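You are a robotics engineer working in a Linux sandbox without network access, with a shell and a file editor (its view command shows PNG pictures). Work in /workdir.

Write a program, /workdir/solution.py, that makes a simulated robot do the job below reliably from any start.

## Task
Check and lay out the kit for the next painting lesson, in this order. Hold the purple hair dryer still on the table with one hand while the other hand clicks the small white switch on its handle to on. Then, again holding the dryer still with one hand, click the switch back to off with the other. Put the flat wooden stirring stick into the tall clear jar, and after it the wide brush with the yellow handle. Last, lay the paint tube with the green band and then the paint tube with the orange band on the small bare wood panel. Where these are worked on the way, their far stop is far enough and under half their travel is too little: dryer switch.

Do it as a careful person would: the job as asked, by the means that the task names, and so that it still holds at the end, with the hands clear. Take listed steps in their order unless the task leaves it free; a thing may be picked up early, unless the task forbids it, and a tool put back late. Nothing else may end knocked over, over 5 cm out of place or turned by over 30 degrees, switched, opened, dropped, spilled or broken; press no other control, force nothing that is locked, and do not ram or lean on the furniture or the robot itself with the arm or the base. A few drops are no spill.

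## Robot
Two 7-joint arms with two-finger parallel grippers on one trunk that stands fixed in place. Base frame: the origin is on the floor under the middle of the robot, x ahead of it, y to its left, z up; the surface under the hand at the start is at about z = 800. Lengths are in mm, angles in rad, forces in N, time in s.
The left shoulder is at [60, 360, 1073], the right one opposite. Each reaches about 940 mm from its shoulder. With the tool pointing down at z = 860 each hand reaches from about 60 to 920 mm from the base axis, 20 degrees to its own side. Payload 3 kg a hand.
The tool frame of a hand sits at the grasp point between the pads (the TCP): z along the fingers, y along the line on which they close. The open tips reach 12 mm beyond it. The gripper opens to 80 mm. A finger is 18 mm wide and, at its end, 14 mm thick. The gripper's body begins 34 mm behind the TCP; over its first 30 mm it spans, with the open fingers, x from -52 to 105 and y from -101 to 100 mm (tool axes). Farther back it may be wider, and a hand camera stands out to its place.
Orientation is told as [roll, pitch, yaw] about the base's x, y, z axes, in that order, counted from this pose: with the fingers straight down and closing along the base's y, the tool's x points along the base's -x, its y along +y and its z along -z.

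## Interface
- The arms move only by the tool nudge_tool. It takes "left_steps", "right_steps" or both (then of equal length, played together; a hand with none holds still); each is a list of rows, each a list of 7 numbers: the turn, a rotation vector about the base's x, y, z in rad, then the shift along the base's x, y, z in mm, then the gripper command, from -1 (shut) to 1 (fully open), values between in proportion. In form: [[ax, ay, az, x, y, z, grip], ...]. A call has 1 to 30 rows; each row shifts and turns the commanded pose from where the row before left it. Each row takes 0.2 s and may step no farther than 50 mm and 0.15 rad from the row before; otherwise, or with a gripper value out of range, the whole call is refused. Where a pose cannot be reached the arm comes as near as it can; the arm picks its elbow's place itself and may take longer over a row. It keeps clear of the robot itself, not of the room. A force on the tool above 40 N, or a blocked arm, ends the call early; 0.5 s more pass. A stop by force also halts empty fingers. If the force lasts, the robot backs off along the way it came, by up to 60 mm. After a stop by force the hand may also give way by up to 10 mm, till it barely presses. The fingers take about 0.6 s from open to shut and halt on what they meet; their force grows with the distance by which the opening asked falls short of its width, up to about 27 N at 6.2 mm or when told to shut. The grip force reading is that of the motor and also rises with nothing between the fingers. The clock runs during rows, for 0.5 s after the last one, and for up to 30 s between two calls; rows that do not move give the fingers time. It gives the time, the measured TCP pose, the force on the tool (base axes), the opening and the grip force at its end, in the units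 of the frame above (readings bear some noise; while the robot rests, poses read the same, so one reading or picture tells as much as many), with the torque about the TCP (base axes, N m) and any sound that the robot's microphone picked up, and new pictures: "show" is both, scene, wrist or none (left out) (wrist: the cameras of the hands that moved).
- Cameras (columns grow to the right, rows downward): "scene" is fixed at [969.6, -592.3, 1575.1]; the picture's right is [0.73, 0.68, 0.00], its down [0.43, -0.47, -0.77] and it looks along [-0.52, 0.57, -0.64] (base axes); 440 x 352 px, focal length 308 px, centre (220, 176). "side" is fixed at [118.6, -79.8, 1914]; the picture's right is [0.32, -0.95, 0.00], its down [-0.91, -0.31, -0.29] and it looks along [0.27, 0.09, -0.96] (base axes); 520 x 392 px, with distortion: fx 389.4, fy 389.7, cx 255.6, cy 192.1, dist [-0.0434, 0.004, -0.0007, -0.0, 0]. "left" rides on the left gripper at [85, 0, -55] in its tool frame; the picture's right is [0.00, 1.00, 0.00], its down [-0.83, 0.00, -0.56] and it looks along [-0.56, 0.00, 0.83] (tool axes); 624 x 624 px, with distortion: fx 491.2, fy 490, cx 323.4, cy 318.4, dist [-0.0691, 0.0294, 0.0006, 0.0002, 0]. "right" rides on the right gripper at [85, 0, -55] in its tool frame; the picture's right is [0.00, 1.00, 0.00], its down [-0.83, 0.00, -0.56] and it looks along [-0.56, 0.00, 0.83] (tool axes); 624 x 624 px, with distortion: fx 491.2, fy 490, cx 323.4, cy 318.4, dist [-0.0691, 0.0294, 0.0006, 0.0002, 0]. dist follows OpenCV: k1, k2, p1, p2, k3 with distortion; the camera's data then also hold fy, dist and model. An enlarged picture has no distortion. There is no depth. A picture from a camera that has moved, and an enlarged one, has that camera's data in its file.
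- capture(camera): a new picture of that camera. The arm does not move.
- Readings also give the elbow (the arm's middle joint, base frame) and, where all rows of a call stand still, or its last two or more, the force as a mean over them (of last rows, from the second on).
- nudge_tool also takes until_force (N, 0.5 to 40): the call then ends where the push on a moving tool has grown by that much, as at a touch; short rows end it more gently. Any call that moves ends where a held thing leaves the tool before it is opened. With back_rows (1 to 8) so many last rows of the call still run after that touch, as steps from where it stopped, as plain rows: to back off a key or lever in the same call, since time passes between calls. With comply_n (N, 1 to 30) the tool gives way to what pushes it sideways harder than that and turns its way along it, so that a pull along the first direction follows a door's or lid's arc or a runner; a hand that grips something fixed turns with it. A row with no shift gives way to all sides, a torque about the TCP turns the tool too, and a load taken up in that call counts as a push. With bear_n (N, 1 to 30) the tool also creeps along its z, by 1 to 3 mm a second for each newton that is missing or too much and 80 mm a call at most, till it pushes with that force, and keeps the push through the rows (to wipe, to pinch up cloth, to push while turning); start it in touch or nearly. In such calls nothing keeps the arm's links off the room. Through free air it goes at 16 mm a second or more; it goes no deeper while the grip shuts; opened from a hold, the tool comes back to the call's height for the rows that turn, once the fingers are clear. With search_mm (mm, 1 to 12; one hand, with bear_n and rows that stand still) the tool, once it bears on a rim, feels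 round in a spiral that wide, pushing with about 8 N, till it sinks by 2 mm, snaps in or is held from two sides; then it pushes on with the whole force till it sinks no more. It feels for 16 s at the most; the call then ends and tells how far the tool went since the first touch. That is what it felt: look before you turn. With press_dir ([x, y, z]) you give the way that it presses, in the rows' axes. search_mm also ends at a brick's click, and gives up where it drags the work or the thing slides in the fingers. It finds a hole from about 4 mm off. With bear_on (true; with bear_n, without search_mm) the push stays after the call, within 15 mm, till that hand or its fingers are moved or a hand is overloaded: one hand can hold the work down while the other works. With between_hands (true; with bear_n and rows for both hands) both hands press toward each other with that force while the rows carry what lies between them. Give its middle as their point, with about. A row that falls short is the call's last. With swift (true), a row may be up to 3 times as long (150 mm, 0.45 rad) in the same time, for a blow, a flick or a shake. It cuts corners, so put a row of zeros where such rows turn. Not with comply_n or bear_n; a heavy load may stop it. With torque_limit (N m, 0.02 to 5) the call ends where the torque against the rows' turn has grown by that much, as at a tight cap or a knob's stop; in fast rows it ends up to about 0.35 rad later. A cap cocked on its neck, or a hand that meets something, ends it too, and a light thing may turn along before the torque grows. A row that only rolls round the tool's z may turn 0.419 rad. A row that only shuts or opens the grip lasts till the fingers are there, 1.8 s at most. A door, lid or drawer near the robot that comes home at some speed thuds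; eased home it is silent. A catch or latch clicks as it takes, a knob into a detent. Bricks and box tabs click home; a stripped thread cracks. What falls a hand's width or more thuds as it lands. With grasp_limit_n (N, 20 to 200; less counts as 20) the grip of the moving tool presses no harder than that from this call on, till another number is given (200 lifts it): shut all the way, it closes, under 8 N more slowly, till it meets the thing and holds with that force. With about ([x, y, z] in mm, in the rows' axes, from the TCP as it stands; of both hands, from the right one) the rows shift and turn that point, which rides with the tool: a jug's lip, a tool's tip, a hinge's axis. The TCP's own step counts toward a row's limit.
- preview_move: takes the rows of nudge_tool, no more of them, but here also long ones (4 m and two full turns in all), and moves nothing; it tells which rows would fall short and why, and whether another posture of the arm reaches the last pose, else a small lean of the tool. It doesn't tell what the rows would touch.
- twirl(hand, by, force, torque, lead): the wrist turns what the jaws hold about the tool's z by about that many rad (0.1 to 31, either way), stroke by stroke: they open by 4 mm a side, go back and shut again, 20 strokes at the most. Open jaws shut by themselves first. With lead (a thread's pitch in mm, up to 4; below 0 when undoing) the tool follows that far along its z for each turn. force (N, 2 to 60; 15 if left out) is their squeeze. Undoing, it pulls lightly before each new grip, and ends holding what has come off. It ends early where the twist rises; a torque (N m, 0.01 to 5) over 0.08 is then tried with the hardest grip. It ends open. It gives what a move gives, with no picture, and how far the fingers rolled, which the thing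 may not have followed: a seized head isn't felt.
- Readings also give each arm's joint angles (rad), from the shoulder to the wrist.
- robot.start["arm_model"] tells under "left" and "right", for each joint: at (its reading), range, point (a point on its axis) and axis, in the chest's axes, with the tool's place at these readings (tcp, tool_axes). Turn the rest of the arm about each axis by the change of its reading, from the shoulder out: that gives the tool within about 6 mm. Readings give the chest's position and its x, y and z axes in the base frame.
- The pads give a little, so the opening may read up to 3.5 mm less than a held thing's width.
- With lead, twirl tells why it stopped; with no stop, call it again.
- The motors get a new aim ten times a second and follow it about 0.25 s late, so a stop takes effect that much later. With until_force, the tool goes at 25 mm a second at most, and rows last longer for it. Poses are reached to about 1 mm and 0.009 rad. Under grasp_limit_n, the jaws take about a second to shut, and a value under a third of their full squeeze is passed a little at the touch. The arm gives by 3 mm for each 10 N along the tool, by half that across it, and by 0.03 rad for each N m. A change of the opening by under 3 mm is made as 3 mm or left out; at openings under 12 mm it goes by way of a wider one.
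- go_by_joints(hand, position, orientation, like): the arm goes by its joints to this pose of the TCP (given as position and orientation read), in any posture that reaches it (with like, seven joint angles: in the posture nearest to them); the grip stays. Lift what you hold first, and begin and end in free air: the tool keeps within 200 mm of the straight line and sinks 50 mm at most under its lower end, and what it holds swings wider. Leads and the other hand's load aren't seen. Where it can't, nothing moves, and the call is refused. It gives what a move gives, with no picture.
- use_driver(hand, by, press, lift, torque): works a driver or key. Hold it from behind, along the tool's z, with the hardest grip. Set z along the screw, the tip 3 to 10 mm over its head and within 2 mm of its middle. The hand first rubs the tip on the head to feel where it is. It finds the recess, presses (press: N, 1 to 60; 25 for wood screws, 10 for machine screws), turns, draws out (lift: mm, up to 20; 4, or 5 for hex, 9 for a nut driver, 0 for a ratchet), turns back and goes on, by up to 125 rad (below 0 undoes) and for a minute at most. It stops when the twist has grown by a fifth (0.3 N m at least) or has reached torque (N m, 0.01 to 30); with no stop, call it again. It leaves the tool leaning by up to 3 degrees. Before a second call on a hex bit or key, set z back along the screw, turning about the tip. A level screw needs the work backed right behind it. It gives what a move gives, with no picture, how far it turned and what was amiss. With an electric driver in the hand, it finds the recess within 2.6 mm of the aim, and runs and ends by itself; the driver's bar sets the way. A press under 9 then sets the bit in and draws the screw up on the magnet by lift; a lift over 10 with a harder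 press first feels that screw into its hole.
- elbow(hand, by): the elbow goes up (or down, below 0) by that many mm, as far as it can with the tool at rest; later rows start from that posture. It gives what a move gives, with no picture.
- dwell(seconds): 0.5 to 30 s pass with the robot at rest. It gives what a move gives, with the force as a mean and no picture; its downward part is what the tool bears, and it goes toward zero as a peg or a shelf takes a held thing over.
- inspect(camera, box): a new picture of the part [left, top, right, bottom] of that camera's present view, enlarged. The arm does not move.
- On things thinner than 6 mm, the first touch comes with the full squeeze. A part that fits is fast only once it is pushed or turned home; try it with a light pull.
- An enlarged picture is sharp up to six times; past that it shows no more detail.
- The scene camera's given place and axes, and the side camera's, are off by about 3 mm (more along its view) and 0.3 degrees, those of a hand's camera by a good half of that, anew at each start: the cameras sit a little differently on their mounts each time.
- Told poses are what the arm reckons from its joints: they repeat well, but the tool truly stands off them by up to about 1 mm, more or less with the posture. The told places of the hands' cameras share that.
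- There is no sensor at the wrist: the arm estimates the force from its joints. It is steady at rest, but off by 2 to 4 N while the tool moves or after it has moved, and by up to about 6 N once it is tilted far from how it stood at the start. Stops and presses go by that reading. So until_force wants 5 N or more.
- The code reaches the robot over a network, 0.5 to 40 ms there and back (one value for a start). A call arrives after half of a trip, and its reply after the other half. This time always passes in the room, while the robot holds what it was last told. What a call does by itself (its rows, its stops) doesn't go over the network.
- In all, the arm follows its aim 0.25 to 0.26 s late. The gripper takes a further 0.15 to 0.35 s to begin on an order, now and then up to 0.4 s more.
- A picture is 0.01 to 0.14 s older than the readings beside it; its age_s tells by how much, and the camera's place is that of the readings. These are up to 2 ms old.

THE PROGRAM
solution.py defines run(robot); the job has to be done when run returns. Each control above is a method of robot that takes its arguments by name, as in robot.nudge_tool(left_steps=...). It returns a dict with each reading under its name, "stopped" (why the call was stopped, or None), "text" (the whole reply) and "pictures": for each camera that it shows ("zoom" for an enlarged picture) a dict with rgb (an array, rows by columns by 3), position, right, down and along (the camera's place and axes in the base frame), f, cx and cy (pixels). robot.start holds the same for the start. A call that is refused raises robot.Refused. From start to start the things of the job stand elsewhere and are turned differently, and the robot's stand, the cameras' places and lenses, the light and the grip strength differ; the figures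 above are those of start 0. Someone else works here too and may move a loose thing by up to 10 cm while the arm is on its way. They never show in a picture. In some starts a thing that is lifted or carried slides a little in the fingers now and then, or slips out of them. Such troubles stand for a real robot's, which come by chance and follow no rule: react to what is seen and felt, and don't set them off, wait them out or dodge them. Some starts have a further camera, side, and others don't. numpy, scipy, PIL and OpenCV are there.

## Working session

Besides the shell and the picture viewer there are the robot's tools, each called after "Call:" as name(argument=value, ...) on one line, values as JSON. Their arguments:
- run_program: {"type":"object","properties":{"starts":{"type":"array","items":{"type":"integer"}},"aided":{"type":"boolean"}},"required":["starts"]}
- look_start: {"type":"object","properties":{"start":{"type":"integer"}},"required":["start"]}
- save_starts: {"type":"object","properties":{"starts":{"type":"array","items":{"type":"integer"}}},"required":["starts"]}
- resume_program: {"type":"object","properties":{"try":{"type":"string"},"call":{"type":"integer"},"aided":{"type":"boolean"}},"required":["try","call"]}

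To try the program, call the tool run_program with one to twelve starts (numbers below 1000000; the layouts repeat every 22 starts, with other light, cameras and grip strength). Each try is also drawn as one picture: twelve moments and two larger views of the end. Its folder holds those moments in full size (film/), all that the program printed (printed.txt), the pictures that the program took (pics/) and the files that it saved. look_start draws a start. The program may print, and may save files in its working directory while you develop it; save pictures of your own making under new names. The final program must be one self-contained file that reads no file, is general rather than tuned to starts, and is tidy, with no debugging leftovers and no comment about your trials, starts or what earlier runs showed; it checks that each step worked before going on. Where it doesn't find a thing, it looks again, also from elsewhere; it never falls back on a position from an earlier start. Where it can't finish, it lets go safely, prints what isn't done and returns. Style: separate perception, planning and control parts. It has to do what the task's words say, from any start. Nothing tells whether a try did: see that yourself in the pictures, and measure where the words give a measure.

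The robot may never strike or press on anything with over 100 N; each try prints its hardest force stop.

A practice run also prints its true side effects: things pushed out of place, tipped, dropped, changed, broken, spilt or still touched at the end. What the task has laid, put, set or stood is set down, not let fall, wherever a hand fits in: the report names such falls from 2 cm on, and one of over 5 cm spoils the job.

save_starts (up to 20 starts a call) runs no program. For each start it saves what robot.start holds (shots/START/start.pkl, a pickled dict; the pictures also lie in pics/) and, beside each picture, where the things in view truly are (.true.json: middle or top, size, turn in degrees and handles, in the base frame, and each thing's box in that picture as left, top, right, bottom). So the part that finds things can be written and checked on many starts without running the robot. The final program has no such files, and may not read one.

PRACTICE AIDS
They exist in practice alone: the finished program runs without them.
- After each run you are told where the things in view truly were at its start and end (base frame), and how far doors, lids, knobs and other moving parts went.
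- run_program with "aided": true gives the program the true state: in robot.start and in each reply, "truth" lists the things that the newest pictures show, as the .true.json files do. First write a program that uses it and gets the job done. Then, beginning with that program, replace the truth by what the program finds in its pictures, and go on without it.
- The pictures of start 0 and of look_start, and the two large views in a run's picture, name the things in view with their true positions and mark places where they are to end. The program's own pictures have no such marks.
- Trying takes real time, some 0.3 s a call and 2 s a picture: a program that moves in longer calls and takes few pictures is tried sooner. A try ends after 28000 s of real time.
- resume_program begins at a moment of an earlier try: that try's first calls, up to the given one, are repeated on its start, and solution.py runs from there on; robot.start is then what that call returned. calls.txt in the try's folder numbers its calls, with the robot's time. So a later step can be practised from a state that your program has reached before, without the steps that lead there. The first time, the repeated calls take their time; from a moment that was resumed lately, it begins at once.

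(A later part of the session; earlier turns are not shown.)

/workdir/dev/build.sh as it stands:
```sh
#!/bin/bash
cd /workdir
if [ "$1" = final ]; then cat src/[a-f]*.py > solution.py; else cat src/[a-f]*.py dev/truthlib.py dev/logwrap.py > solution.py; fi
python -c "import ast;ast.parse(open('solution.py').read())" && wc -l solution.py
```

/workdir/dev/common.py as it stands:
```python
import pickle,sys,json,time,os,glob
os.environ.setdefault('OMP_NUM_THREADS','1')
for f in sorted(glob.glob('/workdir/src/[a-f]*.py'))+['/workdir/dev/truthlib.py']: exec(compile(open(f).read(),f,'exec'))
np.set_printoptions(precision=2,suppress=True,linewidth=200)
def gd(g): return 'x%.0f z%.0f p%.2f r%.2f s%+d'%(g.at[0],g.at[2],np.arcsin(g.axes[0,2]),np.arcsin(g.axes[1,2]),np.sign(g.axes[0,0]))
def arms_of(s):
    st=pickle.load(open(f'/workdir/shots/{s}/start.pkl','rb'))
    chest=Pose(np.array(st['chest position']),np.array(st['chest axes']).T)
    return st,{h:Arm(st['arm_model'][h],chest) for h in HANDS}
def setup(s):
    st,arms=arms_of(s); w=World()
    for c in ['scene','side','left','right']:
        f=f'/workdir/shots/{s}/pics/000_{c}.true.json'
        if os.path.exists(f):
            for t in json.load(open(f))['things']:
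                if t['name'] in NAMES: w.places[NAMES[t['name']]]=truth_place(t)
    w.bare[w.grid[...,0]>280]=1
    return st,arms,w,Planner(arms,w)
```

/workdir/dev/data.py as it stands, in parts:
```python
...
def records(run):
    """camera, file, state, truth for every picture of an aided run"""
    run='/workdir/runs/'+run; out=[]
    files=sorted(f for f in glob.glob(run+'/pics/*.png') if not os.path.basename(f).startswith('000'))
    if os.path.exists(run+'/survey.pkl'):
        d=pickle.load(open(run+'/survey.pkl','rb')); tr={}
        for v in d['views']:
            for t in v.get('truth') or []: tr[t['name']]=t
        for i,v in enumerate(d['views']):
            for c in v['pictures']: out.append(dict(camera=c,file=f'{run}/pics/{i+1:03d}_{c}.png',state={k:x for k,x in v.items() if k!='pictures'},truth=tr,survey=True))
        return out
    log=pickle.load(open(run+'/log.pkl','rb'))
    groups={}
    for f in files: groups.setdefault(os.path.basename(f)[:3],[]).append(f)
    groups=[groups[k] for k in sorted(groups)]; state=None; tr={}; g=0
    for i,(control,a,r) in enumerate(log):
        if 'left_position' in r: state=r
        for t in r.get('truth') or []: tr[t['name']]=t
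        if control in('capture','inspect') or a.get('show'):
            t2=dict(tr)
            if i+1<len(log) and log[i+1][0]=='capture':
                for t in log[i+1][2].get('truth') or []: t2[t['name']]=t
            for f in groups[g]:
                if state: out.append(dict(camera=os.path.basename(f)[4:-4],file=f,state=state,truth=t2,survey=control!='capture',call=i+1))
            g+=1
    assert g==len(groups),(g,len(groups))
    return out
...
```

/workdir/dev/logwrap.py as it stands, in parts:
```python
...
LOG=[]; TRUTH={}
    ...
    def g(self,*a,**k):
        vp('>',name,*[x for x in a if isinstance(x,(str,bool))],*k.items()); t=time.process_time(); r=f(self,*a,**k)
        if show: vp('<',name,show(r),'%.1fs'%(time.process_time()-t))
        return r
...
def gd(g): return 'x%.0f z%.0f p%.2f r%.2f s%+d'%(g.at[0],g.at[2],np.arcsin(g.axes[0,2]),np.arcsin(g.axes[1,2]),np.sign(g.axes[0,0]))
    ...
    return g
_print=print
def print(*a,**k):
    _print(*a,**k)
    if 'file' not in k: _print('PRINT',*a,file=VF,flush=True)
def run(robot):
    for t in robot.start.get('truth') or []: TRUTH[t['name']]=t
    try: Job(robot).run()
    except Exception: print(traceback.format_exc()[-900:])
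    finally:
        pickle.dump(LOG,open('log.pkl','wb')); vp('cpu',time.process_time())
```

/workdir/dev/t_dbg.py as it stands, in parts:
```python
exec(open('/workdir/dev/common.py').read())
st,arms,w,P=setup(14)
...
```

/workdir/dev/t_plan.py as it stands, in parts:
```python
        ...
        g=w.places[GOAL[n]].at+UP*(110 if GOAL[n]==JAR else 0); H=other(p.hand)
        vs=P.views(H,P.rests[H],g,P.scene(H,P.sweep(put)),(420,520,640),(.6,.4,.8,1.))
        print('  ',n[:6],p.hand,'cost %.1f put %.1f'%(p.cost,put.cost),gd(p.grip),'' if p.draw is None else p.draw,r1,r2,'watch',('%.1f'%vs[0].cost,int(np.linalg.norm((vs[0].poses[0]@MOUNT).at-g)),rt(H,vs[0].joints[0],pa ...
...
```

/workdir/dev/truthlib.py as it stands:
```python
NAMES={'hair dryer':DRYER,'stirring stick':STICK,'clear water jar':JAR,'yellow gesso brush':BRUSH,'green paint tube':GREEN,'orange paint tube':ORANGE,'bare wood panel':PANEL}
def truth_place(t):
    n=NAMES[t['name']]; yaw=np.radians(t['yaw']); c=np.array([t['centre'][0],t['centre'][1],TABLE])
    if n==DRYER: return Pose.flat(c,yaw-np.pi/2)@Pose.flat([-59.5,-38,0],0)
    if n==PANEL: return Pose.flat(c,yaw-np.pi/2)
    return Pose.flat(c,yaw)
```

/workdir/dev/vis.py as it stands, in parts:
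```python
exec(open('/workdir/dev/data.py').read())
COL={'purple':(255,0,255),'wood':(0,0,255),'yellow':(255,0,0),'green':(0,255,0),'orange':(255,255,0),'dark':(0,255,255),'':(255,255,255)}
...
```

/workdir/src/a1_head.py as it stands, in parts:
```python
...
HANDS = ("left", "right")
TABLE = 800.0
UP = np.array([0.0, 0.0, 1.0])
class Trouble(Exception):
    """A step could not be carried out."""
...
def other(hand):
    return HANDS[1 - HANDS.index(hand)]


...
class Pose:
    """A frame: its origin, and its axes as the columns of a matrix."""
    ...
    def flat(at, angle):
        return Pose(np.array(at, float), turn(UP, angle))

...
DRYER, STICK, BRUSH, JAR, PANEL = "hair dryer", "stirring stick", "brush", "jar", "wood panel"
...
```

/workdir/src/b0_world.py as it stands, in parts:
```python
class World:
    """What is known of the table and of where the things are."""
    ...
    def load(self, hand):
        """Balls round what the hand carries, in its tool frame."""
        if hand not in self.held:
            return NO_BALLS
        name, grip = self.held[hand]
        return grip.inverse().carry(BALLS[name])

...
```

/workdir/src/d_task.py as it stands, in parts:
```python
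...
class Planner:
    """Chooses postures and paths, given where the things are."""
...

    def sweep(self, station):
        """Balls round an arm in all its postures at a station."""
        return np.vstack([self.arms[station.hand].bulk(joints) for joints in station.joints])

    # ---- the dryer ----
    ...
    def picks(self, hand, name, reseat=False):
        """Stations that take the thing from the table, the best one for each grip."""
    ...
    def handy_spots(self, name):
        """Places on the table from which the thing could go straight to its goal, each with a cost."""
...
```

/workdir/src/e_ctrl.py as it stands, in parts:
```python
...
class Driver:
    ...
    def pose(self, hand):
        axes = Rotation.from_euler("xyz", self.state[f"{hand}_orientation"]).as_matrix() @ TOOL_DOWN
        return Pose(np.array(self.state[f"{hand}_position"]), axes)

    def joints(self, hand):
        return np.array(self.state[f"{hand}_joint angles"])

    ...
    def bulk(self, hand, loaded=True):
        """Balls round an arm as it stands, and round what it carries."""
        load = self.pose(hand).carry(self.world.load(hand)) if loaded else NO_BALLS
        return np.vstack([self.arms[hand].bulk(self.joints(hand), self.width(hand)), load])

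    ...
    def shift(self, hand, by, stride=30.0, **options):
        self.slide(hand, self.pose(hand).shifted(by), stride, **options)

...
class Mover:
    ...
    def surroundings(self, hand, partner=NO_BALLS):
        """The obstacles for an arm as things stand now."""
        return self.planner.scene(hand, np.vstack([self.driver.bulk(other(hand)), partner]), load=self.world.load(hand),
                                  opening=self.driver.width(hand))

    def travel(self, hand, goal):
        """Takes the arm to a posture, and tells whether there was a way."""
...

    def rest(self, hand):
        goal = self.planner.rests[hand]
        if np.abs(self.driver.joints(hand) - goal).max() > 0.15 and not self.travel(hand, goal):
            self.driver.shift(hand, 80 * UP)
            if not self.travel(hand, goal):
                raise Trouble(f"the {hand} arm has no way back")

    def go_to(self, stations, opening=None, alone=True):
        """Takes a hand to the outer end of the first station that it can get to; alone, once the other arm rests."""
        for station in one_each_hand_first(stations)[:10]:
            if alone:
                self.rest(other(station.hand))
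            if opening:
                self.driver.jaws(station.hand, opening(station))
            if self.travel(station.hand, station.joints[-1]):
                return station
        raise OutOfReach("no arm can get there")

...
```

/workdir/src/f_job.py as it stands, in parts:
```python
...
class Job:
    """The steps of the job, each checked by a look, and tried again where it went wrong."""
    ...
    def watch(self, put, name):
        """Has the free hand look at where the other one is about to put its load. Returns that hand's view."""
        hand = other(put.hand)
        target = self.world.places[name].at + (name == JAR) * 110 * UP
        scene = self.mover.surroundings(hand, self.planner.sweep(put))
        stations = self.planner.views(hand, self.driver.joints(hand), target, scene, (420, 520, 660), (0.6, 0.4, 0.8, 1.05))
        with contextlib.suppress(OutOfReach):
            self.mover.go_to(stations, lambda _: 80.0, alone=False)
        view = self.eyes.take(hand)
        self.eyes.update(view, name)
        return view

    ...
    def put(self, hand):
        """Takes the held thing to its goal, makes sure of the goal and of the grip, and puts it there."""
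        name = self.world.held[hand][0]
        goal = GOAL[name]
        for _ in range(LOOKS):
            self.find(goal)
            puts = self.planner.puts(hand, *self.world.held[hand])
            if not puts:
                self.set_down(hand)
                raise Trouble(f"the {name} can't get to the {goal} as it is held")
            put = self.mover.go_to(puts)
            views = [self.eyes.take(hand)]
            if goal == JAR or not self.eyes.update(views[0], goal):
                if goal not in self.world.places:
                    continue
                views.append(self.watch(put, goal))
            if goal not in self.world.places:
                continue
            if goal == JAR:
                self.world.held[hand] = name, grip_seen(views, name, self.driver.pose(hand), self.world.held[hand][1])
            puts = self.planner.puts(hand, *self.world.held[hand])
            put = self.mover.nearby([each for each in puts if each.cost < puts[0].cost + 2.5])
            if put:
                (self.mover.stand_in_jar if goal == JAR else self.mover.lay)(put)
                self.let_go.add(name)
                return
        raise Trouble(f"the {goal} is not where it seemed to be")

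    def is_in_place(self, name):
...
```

```bash
cd /workdir && cut -c1-190 runs/008_start0/verbose.txt | head -220
```

```text
> survey
  [1] 2.1 nudge left p=[599.7, 200.2, 1250.0] F=[-0.6, -0.2, -0.9] w=79.9 
  [2] 4.8 nudge left p=[399.8, 239.7, 1249.7] F=[-1.8, 0.0, -0.2] w=79.9 
    saw hair dryer [ 533.4 -232.4  800. ] -0 q0.99 sh1.00 err [ 2.9 -0.4] -0.0 
    saw jar [431.4 279.7 800. ] 0 q0.80 sh1.00 err [-3.2 -1.1] -23.0 
    saw green paint tube [ 326.1 -249.7  800. ] 7 q0.94 sh1.00 err [2.2 0. ] -0.0 
    saw orange paint tube [ 780.6 -177.3  800. ] -160 q0.92 sh1.00 err [-3.3  1.6] -1.0 
    saw wood panel [703.4 -49.4 800. ] 0 q1.00 sh1.00 err [3.4 0.6] 0.1 
    saw brush [ 371.1 -176.2  800. ] 10 q1.00 sh1.00 err [ 2.  -0.5] 0.1 
    saw stirring stick [492.7  97.4 800. ] 146 q0.99 sh0.96 err [-2.  -1.9] -0.3 
> hold_dryer
> go_to
  [3] 22.5 go_by right p=[330.7, -370.8, 1302.9] F=[0.5, 0.1, -0.4] w=79.9 
  [4] 23.6 nudge left p=[399.7, 239.5, 1249.8] F=[-1.6, -0.3, -1.3] w=72.1 
  [5] 26.6 go_by left p=[526.1, -91.1, 961.3] F=[-0.3, -0.3, -0.1] w=72.1 
< go_to left cost 1.8 [ 533.4 -116.4  835. ]  0.0s
  [6] 27.4 nudge left p=[526.0, -91.1, 961.2] F=[-0.5, -0.4, -0.3] w=72.1 
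> confirm left hair dryer
  [7] capture left
    saw hair dryer [ 530.3 -232.4  800. ] -0 q0.93 sh0.84 err [-0.2 -0.4] -0.1 
< confirm True 0.3s
  [8] 28.9 nudge left p=[522.6, -90.7, 871.8] F=[-1.3, -0.4, -1.4] w=72.1 
> confirm left hair dryer
  [9] capture left
    saw hair dryer [ 530.4 -232.3  800. ] 1 q0.89 sh0.39 err [-0.1 -0.3] 0.5 
< confirm True 0.3s
  [10] 31.8 nudge left p=[530.0, -116.6, 834.1] F=[-0.5, -0.2, -1.4] w=72.1 
  [11] 33.4 nudge left p=[529.8, -116.6, 834.3] F=[-0.2, -0.3, -1.8] w=51.3 
> go_to ('alone', False)
  [12] 34.8 nudge right p=[330.5, -370.0, 1303.1] F=[0.5, 0.9, -0.4] w=25.5 
  [13] 37.2 go_by right p=[599.9, -232.9, 965.8] F=[0.1, -0.1, -0.9] w=25.5 
< go_to right cost 0.7 [ 583.4 -232.7  865.6] x-0 z7 p0.00 r0.10 s-1 0.0s
> set_switch left ('on', True)
> see_switch right
  [14] capture right
    saw hair dryer [ 531.6 -232.3  800. ] -0 q0.93 sh0.59 err [ 1.1 -0.3] -0.4 
< see_switch [ 600.8 -232.8  858.6] slid -0.4 true [599.0, -232.0, 855.0] 0.0 0.6s
  [15] 39.6 nudge right p=[601.2, -233.8, 889.2] F=[-0.2, 0.6, -0.2] w=25.5 
> see_switch right
  [16] capture right
    saw hair dryer [ 530.1 -231.8  800. ] -1 q0.91 sh0.41 err [-0.4  0.2] -0.6 
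< see_switch [ 601.5 -232.7  857.8] slid -1.3 true [599.0, -232.0, 855.0] 0.0 0.8s
> flick right
  [17] 41.3 nudge right p=[601.3, -233.6, 877.2] F=[-0.6, 0.2, 0.3] w=25.5 
  [18] 43.4 nudge right p=[601.2, -232.7, 864.0] F=[-0.7, 0.7, -0.4] w=25.5 
  [19] 45.4 nudge right p=[601.4, -233.1, 864.0] F=[0.0, -0.2, 0.0] w=11.6 
  [20] 48.5 nudge right p=[586.9, -233.5, 864.4] F=[3.4, -0.8, -0.4] w=11.6 
  [21] 49.6 nudge right p=[586.0, -233.0, 864.2] F=[0.1, -0.1, -0.2] w=25.5 
  [22] 50.8 nudge right p=[585.4, -233.0, 939.3] F=[0.0, -0.4, -0.2] w=25.5 
> see_switch right
  [23] capture right
    saw hair dryer [ 531.7 -231.9  800. ] -0 q0.93 sh0.61 err [1.2 0.1] -0.4 
< see_switch [ 588.  -232.4  858.6] slid 12.4 true [586.0, -232.0, 855.0] 13.0 0.6s
> set_switch left ('on', False)
> see_switch right
  [24] capture right
    saw hair dryer [ 531.3 -231.9  800. ] -0 q0.93 sh0.60 err [0.8 0.1] -0.5 
< see_switch [ 587.6 -232.5  858.6] slid 12.4 true [586.0, -232.0, 855.0] 13.0 0.6s
  [25] 53.3 nudge right p=[587.6, -233.4, 889.6] F=[0.0, 0.1, -0.6] w=25.5 
> see_switch right
  [26] capture right
    saw hair dryer [ 530.2 -230.9  800. ] -1 q0.91 sh0.46 err [-0.3  1.1] -0.8 
< see_switch [ 588.2 -232.3  858.1] slid 11.9 true [586.0, -232.0, 855.0] 13.0 0.8s
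> flick right
  [27] 55.0 nudge right p=[588.6, -233.2, 877.2] F=[0.2, 0.2, -0.4] w=25.5 
  [28] 56.9 nudge right p=[587.9, -233.6, 864.9] F=[-0.3, -0.4, -0.3] w=25.5 
  [29] 58.3 nudge right p=[588.0, -233.6, 865.0] F=[-0.5, -0.2, -0.9] w=11.6 
  [30] 61.4 nudge right p=[602.4, -232.9, 865.0] F=[-2.6, 0.9, -0.9] w=11.6 
  [31] 62.7 nudge right p=[603.5, -234.0, 865.3] F=[0.0, -0.4, -0.8] w=26.5 
  [32] 63.8 nudge right p=[602.9, -233.4, 939.4] F=[0.8, 0.2, 0.0] w=26.5 
> see_switch right
  [33] capture right
    saw hair dryer [ 531.4 -231.9  800. ] -0 q0.92 sh0.56 err [0.9 0.1] -0.4 
< see_switch [ 601.2 -232.5  858.6] slid -1.2 true [599.0, -232.0, 855.0] 0.0 0.5s
  [34] 65.1 nudge right p=[599.6, -232.8, 966.0] F=[-0.1, -0.4, -0.9] w=26.5 
  [35] 67.4 go_by right p=[330.3, -370.3, 1303.1] F=[0.1, 0.2, 0.2] w=26.5 
  [36] 68.5 nudge left p=[529.8, -116.8, 834.3] F=[-1.0, -0.2, -2.7] w=72.4 
  [37] 69.4 nudge left p=[521.9, -90.9, 871.3] F=[-0.5, -1.6, -2.1] w=72.4 
  [38] 70.8 nudge left p=[521.6, -90.9, 961.4] F=[0.8, -1.4, -1.7] w=72.4 
> take stirring stick
> go_to
  [39] 73.0 nudge left p=[521.8, -91.0, 961.4] F=[1.0, -1.3, -1.5] w=35.4 
  [40] 74.2 go_by left p=[621.4, -37.1, 1006.8] F=[-0.2, -0.3, -1.7] w=35.4 
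  [41] 76.7 go_by left p=[546.7, 60.8, 943.7] F=[-1.4, -1.3, -1.3] w=35.4 
< go_to left cost 3.5 [546.4  60.8 813.4] x-65 z13 p0.70 r0.00 s+1 0.1s
> confirm left stirring stick
  [42] capture left
    saw stirring stick [489.3  96.  800. ] 146 q0.99 sh1.00 err [0.  1.2] -0.4 
< confirm True 0.2s
> nearby
< nearby left cost 0.0 [542.9  59.3 813.4] x-65 z13 p0.70 r0.00 s+1 0.0s
  [43] 77.7 nudge left p=[542.6, 59.2, 943.0] F=[-1.0, -0.4, -1.7] w=35.4 
  [44] 78.8 nudge left p=[543.3, 59.1, 858.6] F=[-2.1, -0.6, -0.3] w=35.4 
  [45] capture left
    saw stirring stick [489.9  96.3 800. ] 146 q0.98 sh1.00 err [-0.3  0.6] -0.4 
> grasp stirring stick
  [46] 79.7 nudge left p=[542.8, 59.6, 838.9] F=[-0.8, -0.3, -1.8] w=35.4 
  [47] 81.4 nudge left p=[543.5, 59.9, 818.0] F=[-1.3, -0.5, -2.0] w=35.4 
  [48] 83.2 nudge left p=[543.5, 60.1, 814.9] F=[-0.6, -1.9, -1.3] w=35.4 stopped in row 6 (left hand): the force on the tool changed by as much as was asked; the commanded pose now lies on 
  [49] 84.3 nudge left p=[543.5, 60.1, 814.9] F=[-0.4, -1.8, -1.4] w=15.0 
  [50] 85.4 nudge left p=[543.5, 60.0, 844.8] F=[-1.0, -0.8, -2.6] w=15.0 
  [51] 86.7 nudge left p=[543.2, 59.7, 944.7] F=[-0.6, -0.7, -1.5] w=15.0 
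> put left
> go_to
  [52] 90.1 go_by left p=[472.5, 158.0, 1169.4] F=[-0.9, -0.2, -2.5] w=15.0 
  [53] 91.7 go_by left p=[488.9, 310.8, 1170.4] F=[-0.7, -0.6, -2.2] w=15.0 
  [54] 93.1 go_by left p=[427.4, 279.9, 1135.3] F=[0.0, -0.5, -1.7] w=15.0 
< go_to left cost 3.5 [424.  279.7 968.1]  0.1s
  [55] capture left
> watch jar
> go_to ('alone', False)
  [56] 95.0 nudge right p=[330.7, -370.3, 1303.0] F=[0.1, 0.3, -0.5] w=79.9 
  [57] 96.8 go_by right p=[412.7, -107.7, 1223.5] F=[0.6, 0.2, -1.0] w=79.9 
  [58] 98.3 go_by right p=[188.3, 179.1, 1105.8] F=[0.0, 0.8, -0.3] w=79.9 
< go_to right cost 1.8 [ 187.7  178.8 1106.7]  0.0s
  [59] capture right
    saw jar [432.4 281.2 800. ] 0 q0.68 sh1.00 err [-1.7 -0.1] -23.0 
    GRIP x-65 z15 p0.70 r0.00 s+1 -> x-64 z19 p0.72 r0.00 s+1 [ 416.   279.8 1069.8] [[420.0, 281.0, 1069.0]] [[0.97, 0.65], [0.54, 0.78]]
PRINT grip x-65 z15 p0.70 r0.00 s+1 -> x-64 z19 p0.72 r0.00 s+1 @ 59
> nearby
< nearby left cost 3.4 [422.6 281.2 965. ]  0.0s
> stand_in_jar
  [60] 99.7 nudge left p=[413.9, 281.1, 1133.6] F=[-0.5, -0.5, -2.3] w=15.0 
  [61] 106.2 nudge left p=[422.9, 281.1, 987.3] F=[-0.5, -0.7, -2.6] w=15.0 
  [62] 107.1 nudge left p=[423.1, 280.9, 977.1] F=[-1.5, -1.0, -2.2] w=15.0 
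  [63] 109.4 nudge left p=[423.2, 280.9, 965.9] F=[-0.9, -0.6, -2.7] w=15.0 
JUMP 64 stirring stick [423.0, 282.0, 896.0] 1.0 [408.0, 283.0, 877.0] 0.0
  [64] 110.6 nudge left p=[423.2, 280.9, 965.9] F=[-0.9, -0.6, -2.6] w=25.8 
  [65] 112.3 nudge left p=[445.4, 281.2, 1048.3] F=[-0.8, -0.2, -2.5] w=25.8 
  [66] 113.2 nudge left p=[445.5, 281.1, 1109.0] F=[-0.7, -0.2, -3.0] w=25.8 
> is_in_place stirring stick
> view_of
> go_to
  [67] 114.9 nudge left p=[445.5, 281.5, 1188.7] F=[-1.3, -0.6, -2.3] w=25.8 
PRINT Trouble while trying to put the stirring stick into the jar: the left arm has no way back
> recover
  [68] 116.0 nudge left p=[445.5, 281.4, 1189.1] F=[-1.3, -1.1, -2.5] w=25.8 
  [69] 116.8 nudge right p=[188.5, 178.6, 1106.3] F=[-0.3, -0.2, 0.1] w=79.9 
> is_in_place stirring stick
> view_of
> go_to
  [70] 118.4 nudge left p=[445.1, 281.8, 1268.4] F=[-2.1, -0.9, -2.3] w=25.8 
PRINT Trouble while trying to put the stirring stick into the jar: the left arm has no way back
> recover
> is_in_place stirring stick
> view_of
> go_to
  [71] 120.6 nudge left p=[445.0, 280.6, 1348.9] F=[-1.7, -1.4, -2.0] w=25.8 
PRINT Trouble while trying to put the stirring stick into the jar: the left arm has no way back
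> recover
> is_in_place stirring stick
> view_of
> go_to
  [72] 124.1 nudge left p=[445.0, 280.8, 1428.8] F=[-1.1, -0.4, -1.5] w=25.8 
PRINT Trouble while trying to put the stirring stick into the jar: the left arm has no way back
> recover
> is_in_place stirring stick
> view_of
> go_to
  [73] 125.6 nudge left p=[445.0, 280.9, 1428.6] F=[-1.0, -0.6, -1.9] w=25.8 
PRINT Trouble while trying to put the stirring stick into the jar: the left arm has no way back
> recover
> is_in_place stirring stick
> view_of
> go_to
  [74] 127.0 nudge left p=[445.0, 280.9, 1428.6] F=[-1.1, -0.5, -1.9] w=25.8 
PRINT Trouble while trying to put the stirring stick into the jar: the left arm has no way back
> recover
> is_in_place stirring stick
> view_of
> go_to
  [75] 128.5 nudge left p=[445.0, 280.9, 1428.6] F=[-1.1, -0.5, -1.9] w=25.8 
PRINT Trouble while trying to put the stirring stick into the jar: the left arm has no way back
> recover
  [76] 129.8 nudge left p=[445.0, 280.9, 1428.6] F=[-1.0, -0.6, -1.9] w=25.8 
  [77] 132.3 go_by right p=[390.1, -295.6, 1241.6] F=[-0.3, 1.6, -1.3] w=79.9 
  [78] 133.3 go_by right p=[329.8, -369.9, 1303.8] F=[-1.0, 0.2, -1.0] w=79.9 
  [79] 137.7 go_by left p=[330.0, 370.7, 1303.1] F=[-1.1, -0.8, -0.2] w=25.8 
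PRINT Not done: put the stirring stick into the jar; put the brush into the jar; put the green paint tube on the wood panel; put the orange paint tube on the wood panel; make sure that both 
cpu 30.217553157
```

View /workdir/runs/008_start0/film.png

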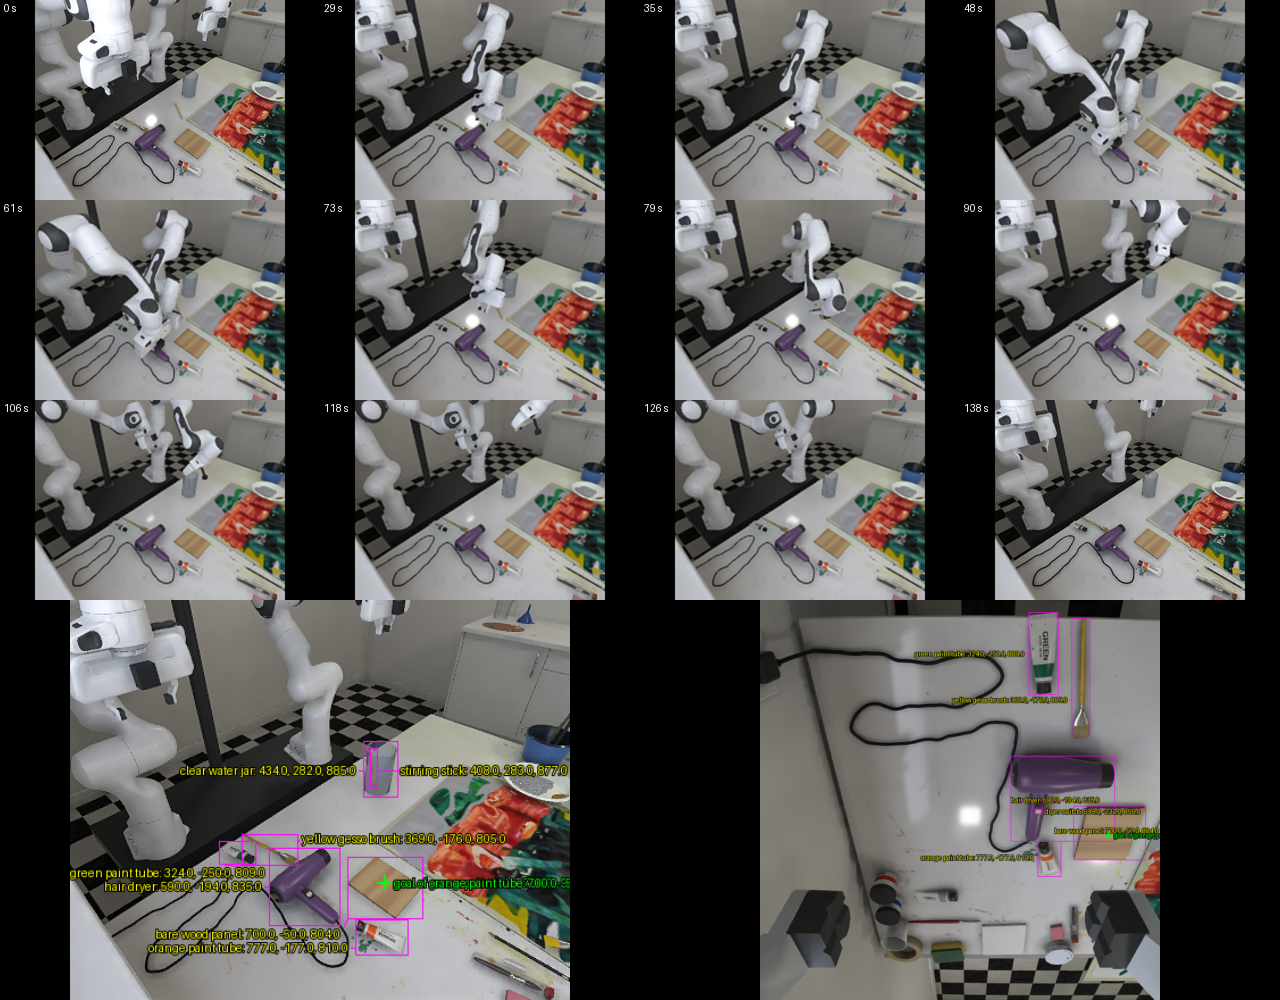

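```bash
cd /workdir && python - <<'E'
f='src/e_ctrl.py'; s=open(f).read()
old=s[s.index('    def rest(self, hand):'):s.index('    def go_to(self')]
new='''    def park(self, hand):
        goal = self.planner.rests[hand]
        return np.abs(self.driver.joints(hand) - goal).max() < 0.15 or self.travel(hand, goal)

    def rest(self, hand):
        """Takes an arm out of the way; if it has no way, the other arm makes room, unless it holds something down."""
        if self.park(hand):
            return
        if self.driver.openings[other(hand)] > 0 or other(hand) in self.world.held:
            self.park(other(hand))
        if not self.park(hand):
            if self.driver.pose(hand).at[2] < TABLE + 400:
                self.driver.shift(hand, 60 * UP)
            raise Trouble(f"the {hand} arm has no way back")

'''
s=s.replace(old,new); open(f,'w').write(s)
f='src/f_job.py'; s=open(f).read()
s=s.replace('''        scene = self.mover.surroundings(hand, self.planner.sweep(put))
''','''        scene = self.mover.surroundings(hand, self.planner.sweep(put.hand, *put.joints, self.planner.rests[put.hand]))
''')
s=s.replace('''                self.let_go.add(name)
                return
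''','''                self.let_go.add(name)
                self.mover.park(other(hand))
                return
''')
open(f,'w').write(s)
f='src/d_task.py'; s=open(f).read()
s=s.replace('''    def sweep(self, station):
        """Balls round an arm in all its postures at a station."""
        return np.vstack([self.arms[station.hand].bulk(joints) for joints in station.joints])
''','''    def sweep(self, hand, *postures):
        """Balls round an arm in all of these postures."""
        return np.vstack([self.arms[hand].bulk(joints) for joints in postures])
''')
open(f,'w').write(s)
f='dev/t_plan.py'; s=open(f).read()
s=s.replace('P.sweep(put)','P.sweep(put.hand,*put.joints,P.rests[put.hand])'); open(f,'w').write(s)
f='dev/data.py'; s=open(f).read()
s=s.replace('for i,(control,a,r) in enumerate(log):','for i,(control,a,r,*_) in enumerate(log):'); open(f,'w').write(s)
E
dev/build.sh
```

```text
2040 solution.py
```

Call:
run_program(starts=[0,1,2], aided=true)

```text
start 0: the program ran to its end; ended at 231 s after 145 calls; force stops 0; side effects: none; picture: runs/009_start0/film.png
truly, at the start (base frame, mm): hair dryer middle [590.0, -194.0, 835.0], turned 90.0 degrees; dryer switch middle [599.0, -232.0, 855.0], slid to 0.0 (shut 0.0, open 13.0); stirring stick middle [490.0, 97.0, 801.0], turned 146.0 degrees; clear water jar middle [434.0, 282.0, 885.0], turned 23.0 degrees; yellow gesso brush middle [369.0, -176.0, 805.0], turned 10.0 degrees; green paint tube middle [324.0, -250.0, 809.0], turned 7.0 degrees; bare wood panel middle [700.0, -50.0, 804.0], turned 90.0 degrees; orange paint tube middle [777.0, -177.0, 810.0], turned -159.0 degrees
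truly, at the end (base frame, mm): hair dryer middle [590.0, -194.0, 835.0], turned 91.0 degrees; dryer switch middle [600.0, -231.0, 855.0], slid to 0.0 (shut 0.0, open 13.0); stirring stick middle [409.0, 281.0, 877.0], turned 4.0 degrees; clear water jar middle [434.0, 282.0, 885.0], turned 23.0 degrees; yellow gesso brush middle [418.0, 284.0, 898.0], turned 0.0 degrees; green paint tube middle [693.0, -19.0, 818.0], turned 1.0 degrees; bare wood panel middle [700.0, -50.0, 804.0], turned 90.0 degrees; orange paint tube middle [701.0, -80.0, 819.0], turned 180.0 degrees
truly, parts that move: dryer switch slides from 0 (shut) to 13 (open) mm: 0 at the start, 0 to 13 on the way, 0 at the end
grip x-65 z15 p0.70 r0.00 s+1 -> x-65 z17 p0.73 r0.00 s+1 @ 59
Done.

start 1: the program ran to its end; ended at 260 s after 152 calls; force stops 0; side effects: none; picture: runs/009_start1/film.png
truly, at the start (base frame, mm): hair dryer middle [540.0, -144.0, 835.0], turned 90.0 degrees; dryer switch middle [549.0, -182.0, 855.0], slid to 0.0 (shut 0.0, open 13.0); stirring stick middle [334.0, 75.0, 801.0], turned -81.0 degrees; clear water jar middle [378.0, 251.0, 885.0], turned 18.0 degrees; yellow gesso brush middle [251.0, 124.0, 805.0], turned -90.0 degrees; green paint tube middle [291.0, -160.0, 809.0], turned -24.0 degrees; bare wood panel middle [650.0, 0.0, 804.0], turned 90.0 degrees; orange paint tube middle [767.0, -171.0, 810.0], turned 140.0 degrees; hair dryer cord middle [415.0, -366.0, 807.0]
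truly, at the end (base frame, mm): hair dryer middle [540.0, -144.0, 835.0], turned 90.0 degrees; dryer switch middle [549.0, -183.0, 855.0], slid to 0.0 (shut 0.0, open 13.0); stirring stick middle [348.0, 244.0, 878.0], turned -176.0 degrees; clear water jar middle [378.0, 251.0, 885.0], turned 18.0 degrees; yellow gesso brush middle [356.0, 248.0, 901.0], turned 180.0 degrees; green paint tube middle [652.0, -31.0, 818.0], turned 0.0 degrees; bare wood panel middle [650.0, 0.0, 804.0], turned 90.0 degrees; orange paint tube middle [650.0, 30.0, 819.0], turned 180.0 degrees; hair dryer plug middle [270.0, -598.0, 930.0], turned -180.0 degrees
truly, parts that move: dryer switch slides from 0 (shut) to 13 (open) mm: 0 at the start, 0 to 13 on the way, 0 at the end
Done.

start 2: the program ran to its end; ended at 222 s after 112 calls; force stops 0; side effects: none; picture: runs/009_start2/film.png
truly, at the start (base frame, mm): hair dryer middle [590.0, -94.0, 835.0], turned 90.0 degrees; dryer switch middle [599.0, -132.0, 855.0], slid to 0.0 (shut 0.0, open 13.0); stirring stick middle [462.0, 64.0, 801.0], turned 139.0 degrees; clear water jar middle [411.0, 221.0, 885.0], turned -176.0 degrees; yellow gesso brush middle [341.0, 337.0, 805.0], turned 157.0 degrees; green paint tube middle [409.0, -116.0, 809.0], turned -83.0 degrees; bare wood panel middle [700.0, 50.0, 804.0], turned 90.0 degrees; orange paint tube middle [771.0, -241.0, 810.0], turned 135.0 degrees
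truly, at the end (base frame, mm): hair dryer middle [590.0, -94.0, 835.0], turned 90.0 degrees; dryer switch middle [599.0, -132.0, 855.0], slid to 0.0 (shut 0.0, open 13.0); stirring stick middle [386.0, 219.0, 877.0], turned -22.0 degrees; clear water jar middle [411.0, 221.0, 885.0], turned -176.0 degrees; yellow gesso brush middle [341.0, 337.0, 805.0], turned 157.0 degrees; green paint tube middle [409.0, -116.0, 809.0], turned -83.0 degrees; bare wood panel middle [700.0, 50.0, 804.0], turned 90.0 degrees; orange paint tube middle [771.0, -241.0, 810.0], turned 135.0 degrees; hair dryer plug middle [320.0, -548.0, 930.0], turned -180.0 degrees
truly, parts that move: dryer switch slides from 0 (shut) to 13 (open) mm: 0 at the start, 0 to 13 on the way, 0 at the end
Trouble while trying to put the brush into the jar: no arm can get there
Trouble while trying to put the brush into the jar: no arm can get there
Trouble while trying to put the brush into the jar: no arm can get there
Trouble while trying to put the brush into the jar: no arm can get there
Trouble while trying to put the brush into the jar: no arm can get there
Trouble while trying to put the brush into the jar: no arm can get there
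Trouble while trying to put the brush into the jar: no arm can get there
Not done: put the brush into the jar; put the green paint tube on the wood panel; put the orange paint tube on the wood panel; make sure that both tubes lie on the panel
```

```bash
cd /workdir && grep -v '^  \[' runs/009_start2/verbose.txt | cut -c1-170 | sed -n '48,130p'
```

```text
< confirm True 0.2s
> nearby
< nearby right cost 0.0 [461.7  64.4 811.5] x0 z12 p0.00 r0.00 s+1 0.0s
    saw stirring stick [462.   64.1 800. ] 139 q0.98 sh1.00 err [ 0.1 -0.1] -0.0 
> grasp stirring stick
> set_down right
> go_to
< go_to right cost 4.0 [380.    0.  812.3]  0.1s
> lay
> go_to
< go_to left cost 3.6 [323.7 -32.3 813.4] x-65 z13 p0.70 r0.00 s+1 0.0s
> confirm left stirring stick
    saw stirring stick [379.8   0.4 800. ] 30 q0.99 sh1.00 err [-0.5 -0.4] 0.2 
< confirm True 0.1s
> nearby
< nearby left cost 0.1 [323.6 -32.3 813.4] x-65 z13 p0.70 r0.00 s+1 0.0s
    saw stirring stick [379.2   0.3 800. ] 30 q0.98 sh1.00 err [-1.1 -0.2] 0.2 
> grasp stirring stick
> put left
> go_to
< go_to left cost 3.4 [399.4 227.2 965.1]  0.1s
> watch jar
> go_to ('alone', False)
< go_to right cost 1.7 [ 512.5  -21.5 1106.7]  0.0s
    saw jar [413.  213.2 800. ] 0 q0.66 sh1.00 err [-1.5  7.9] 176.0 
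    GRIP x-65 z15 p0.70 r0.00 s+1 -> x-65 z15 p0.70 r0.00 s+1 [ 393.1  229.9 1067.3] [[395.0, 229.0, 1067.0]] [[0.93, 0.61], [0.98, 0.82]]
> nearby
< nearby left cost 3.4 [400.9 218.2 965.1]  0.0s
> stand_in_jar
JUMP 83 stirring stick [403.0, 217.0, 899.0] -24.0 [386.0, 219.0, 877.0] -22.0
> is_in_place stirring stick
> view_of
> go_to
< go_to right cost 0.6 [ 440.9  185.4 1116.7]  0.0s
    saw jar [410.5 221.2 800. ] 0 q0.87 sh1.00 err [ 0.4 -0.2] 176.0 
    saw brush [339.8 337.9 800. ] 157 q0.99 sh0.81 err [ 1.5 -0.4] -0.3 
< is_in_place True 0.4s
> take brush
> go_to
PRINT Trouble while trying to put the brush into the jar: no arm can get there
> recover
> take brush
> go_to
PRINT Trouble while trying to put the brush into the jar: no arm can get there
> recover
> take brush
> go_to
PRINT Trouble while trying to put the brush into the jar: no arm can get there
> recover
> take brush
> go_to
PRINT Trouble while trying to put the brush into the jar: no arm can get there
> recover
> take brush
> go_to
PRINT Trouble while trying to put the brush into the jar: no arm can get there
> recover
> take brush
> go_to
PRINT Trouble while trying to put the brush into the jar: no arm can get there
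> recover
> take brush
> go_to
PRINT Trouble while trying to put the brush into the jar: no arm can get there
> recover
PRINT Not done: put the brush into the jar; put the green paint tube on the wood panel; put the orange paint tube on the wood panel; make sure that both tubes lie on the 
cpu 61.160281953
```

View /workdir/runs/009_start2/film.png

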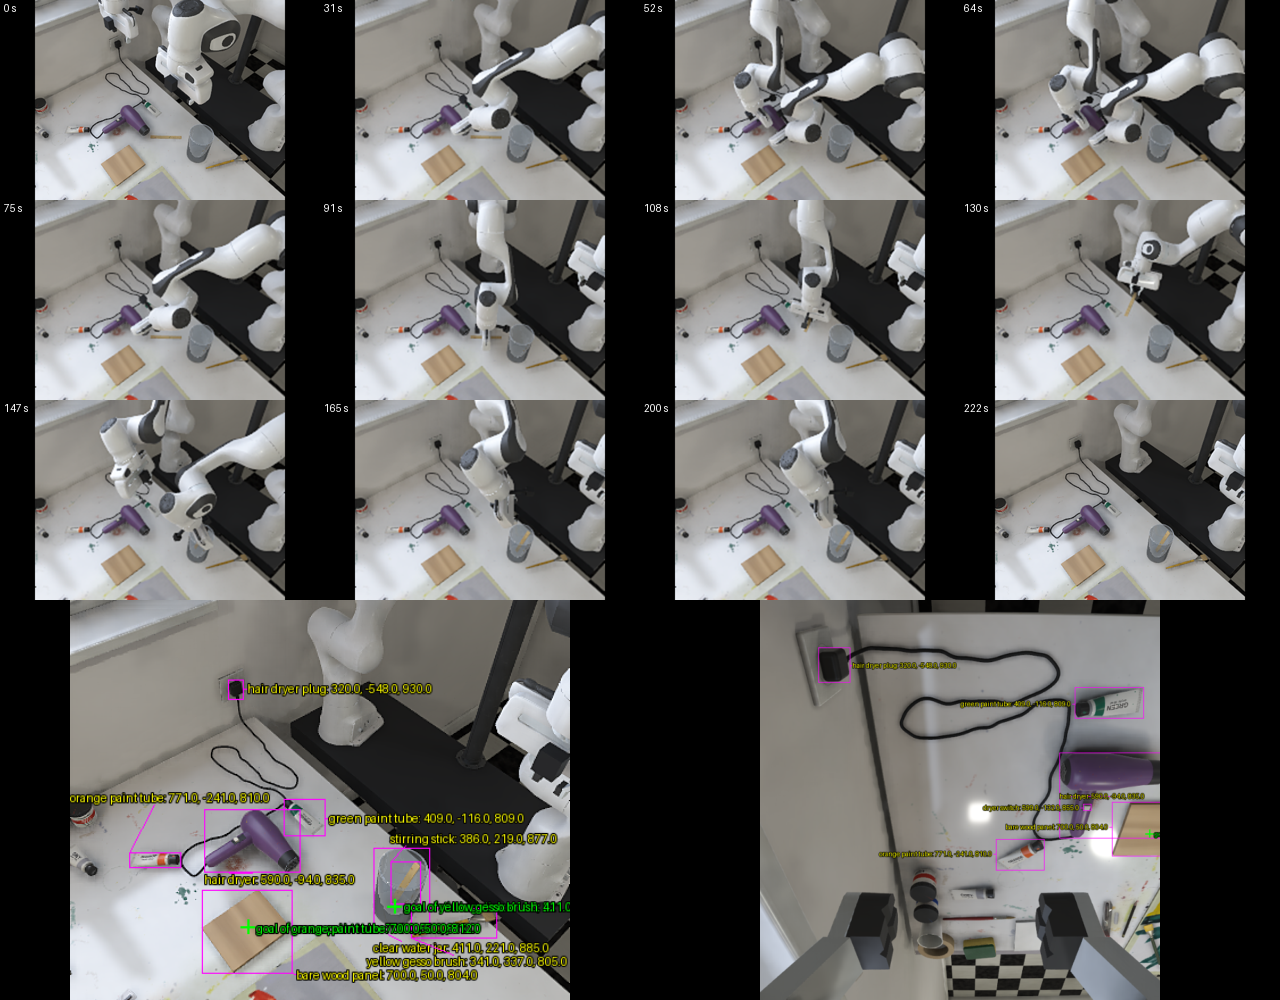

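```bash
cd /workdir && python - <<'E'
f='dev/logwrap.py'; s=open(f).read()
s=s.replace('''_print=print
''','''_recover=Job.recover; DUMPS=[]
def recover(self):
    w=self.world
    if len(DUMPS)<4:
        DUMPS.append(dict(call=len(LOG),state={k:v for k,v in self.driver.state.items() if k!='pictures'},places={n:(p.at,p.axes) for n,p in w.places.items()},lately=dict(w.lately),held={k:(n,g.at,g.axes) for k,(n,g) in w.held.items()},in_jar=dict(w.in_jar),crossed=dict(w.crossed),bare=w.bare.astype(np.float16),dark=w.dark.astype(np.float16)))
        pickle.dump(DUMPS,open('worlds.pkl','wb'))
    _recover(self)
Job.recover=recover
_print=print
''')
open(f,'w').write(s)
open('dev/common.py','a').write('''def load_world(run,k=0):
    d=pickle.load(open(f'/workdir/runs/{run}/worlds.pkl','rb'))[k]; w=World(); arms=arms_of(int(run.split('start')[1])%22)[1]
    w.places={n:Pose(*p) for n,p in d['places'].items()}; w.held={h:(n,Pose(a,x)) for h,(n,a,x) in d['held'].items()}
    w.lately,w.in_jar,w.crossed,w.bare,w.dark=d['lately'],d['in_jar'],d['crossed'],d['bare'].astype(float),d['dark'].astype(float)
    return d['state'],arms,w,Planner(arms,w)
''')
E
cat > tmp/t1.py <<'E'
exec(open('/workdir/dev/common.py').read())
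st,arms,w,P=setup(2)
log=pickle.load(open('runs/009_start2/log.pkl','rb'))
for use in ('truth','seen'):
    if use=='seen': w.places={n:Pose.flat(a,y) for n,(a,y) in log[-1][3]['places'].items()}
    w.places.pop(STICK,None)
    print({n:p.at[:2] for n,p in w.places.items()})
    for h in HANDS:
        for rs in (False,True):
            ps=P.picks(h,BRUSH,rs); print(h,rs,[(gd(p.grip),round(p.cost,1)) for p in ps[:5]])
    sp=P.handy_spots(BRUSH); print(len(sp),[(s.at[:2],round(s.yaw,1),round(c,1)) for s,c in sp[:4]])
print(arms['left'].low,arms['left'].high)
E
python tmp/t1.py
```

```text
{'hair dryer': array([ 530.5, -132. ]), 'jar': array([411., 221.]), 'brush': array([341., 337.]), 'green paint tube': array([ 409., -116.]), 'wood panel': array([700.,  50.]), 'orange paint tube': array([ 771., -241.])}
left False []
left True []
right False []
right True [('x22 z12 p0.00 r0.00 s-1', 0.6), ('x68 z13 p0.35 r0.00 s-1', 1.3), ('x0 z13 p-0.35 r0.00 s-1', 1.9), ('x-25 z13 p-0.35 r0.00 s-1', 2.1)]
80 [(array([380., 320.]), -2.6, 0.2), (array([380., 320.]), -2.6, 0.2), (array([380., 360.]), -2.6, 0.2), (array([380., 360.]), -2.6, 0.2)]
{'hair dryer': array([ 530.04, -131.47]), 'jar': array([410.55, 221.21]), 'green paint tube': array([ 410.39, -114.1 ]), 'orange paint tube': array([ 769.6 , -241.17]), 'wood panel': array([700.42,  51.64]), 'brush': array([339.79, 337.91])}
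left False []
left True []
right False []
right True [('x22 z12 p0.00 r0.00 s-1', 0.6), ('x68 z13 p0.35 r0.00 s-1', 1.4), ('x0 z13 p-0.35 r0.00 s-1', 2.0), ('x-25 z13 p-0.35 r0.00 s-1', 2.1)]
80 [(array([380., 320.]), -2.6, 0.2), (array([380., 320.]), -2.6, 0.2), (array([380., 360.]), -2.6, 0.2), (array([380., 360.]), -2.6, 0.2)]
[-2.86 -1.73 -2.86  0.1  -2.86 -0.58 -3.65] [2.86 1.73 2.86 3.04 2.86 3.12 2.08]
```

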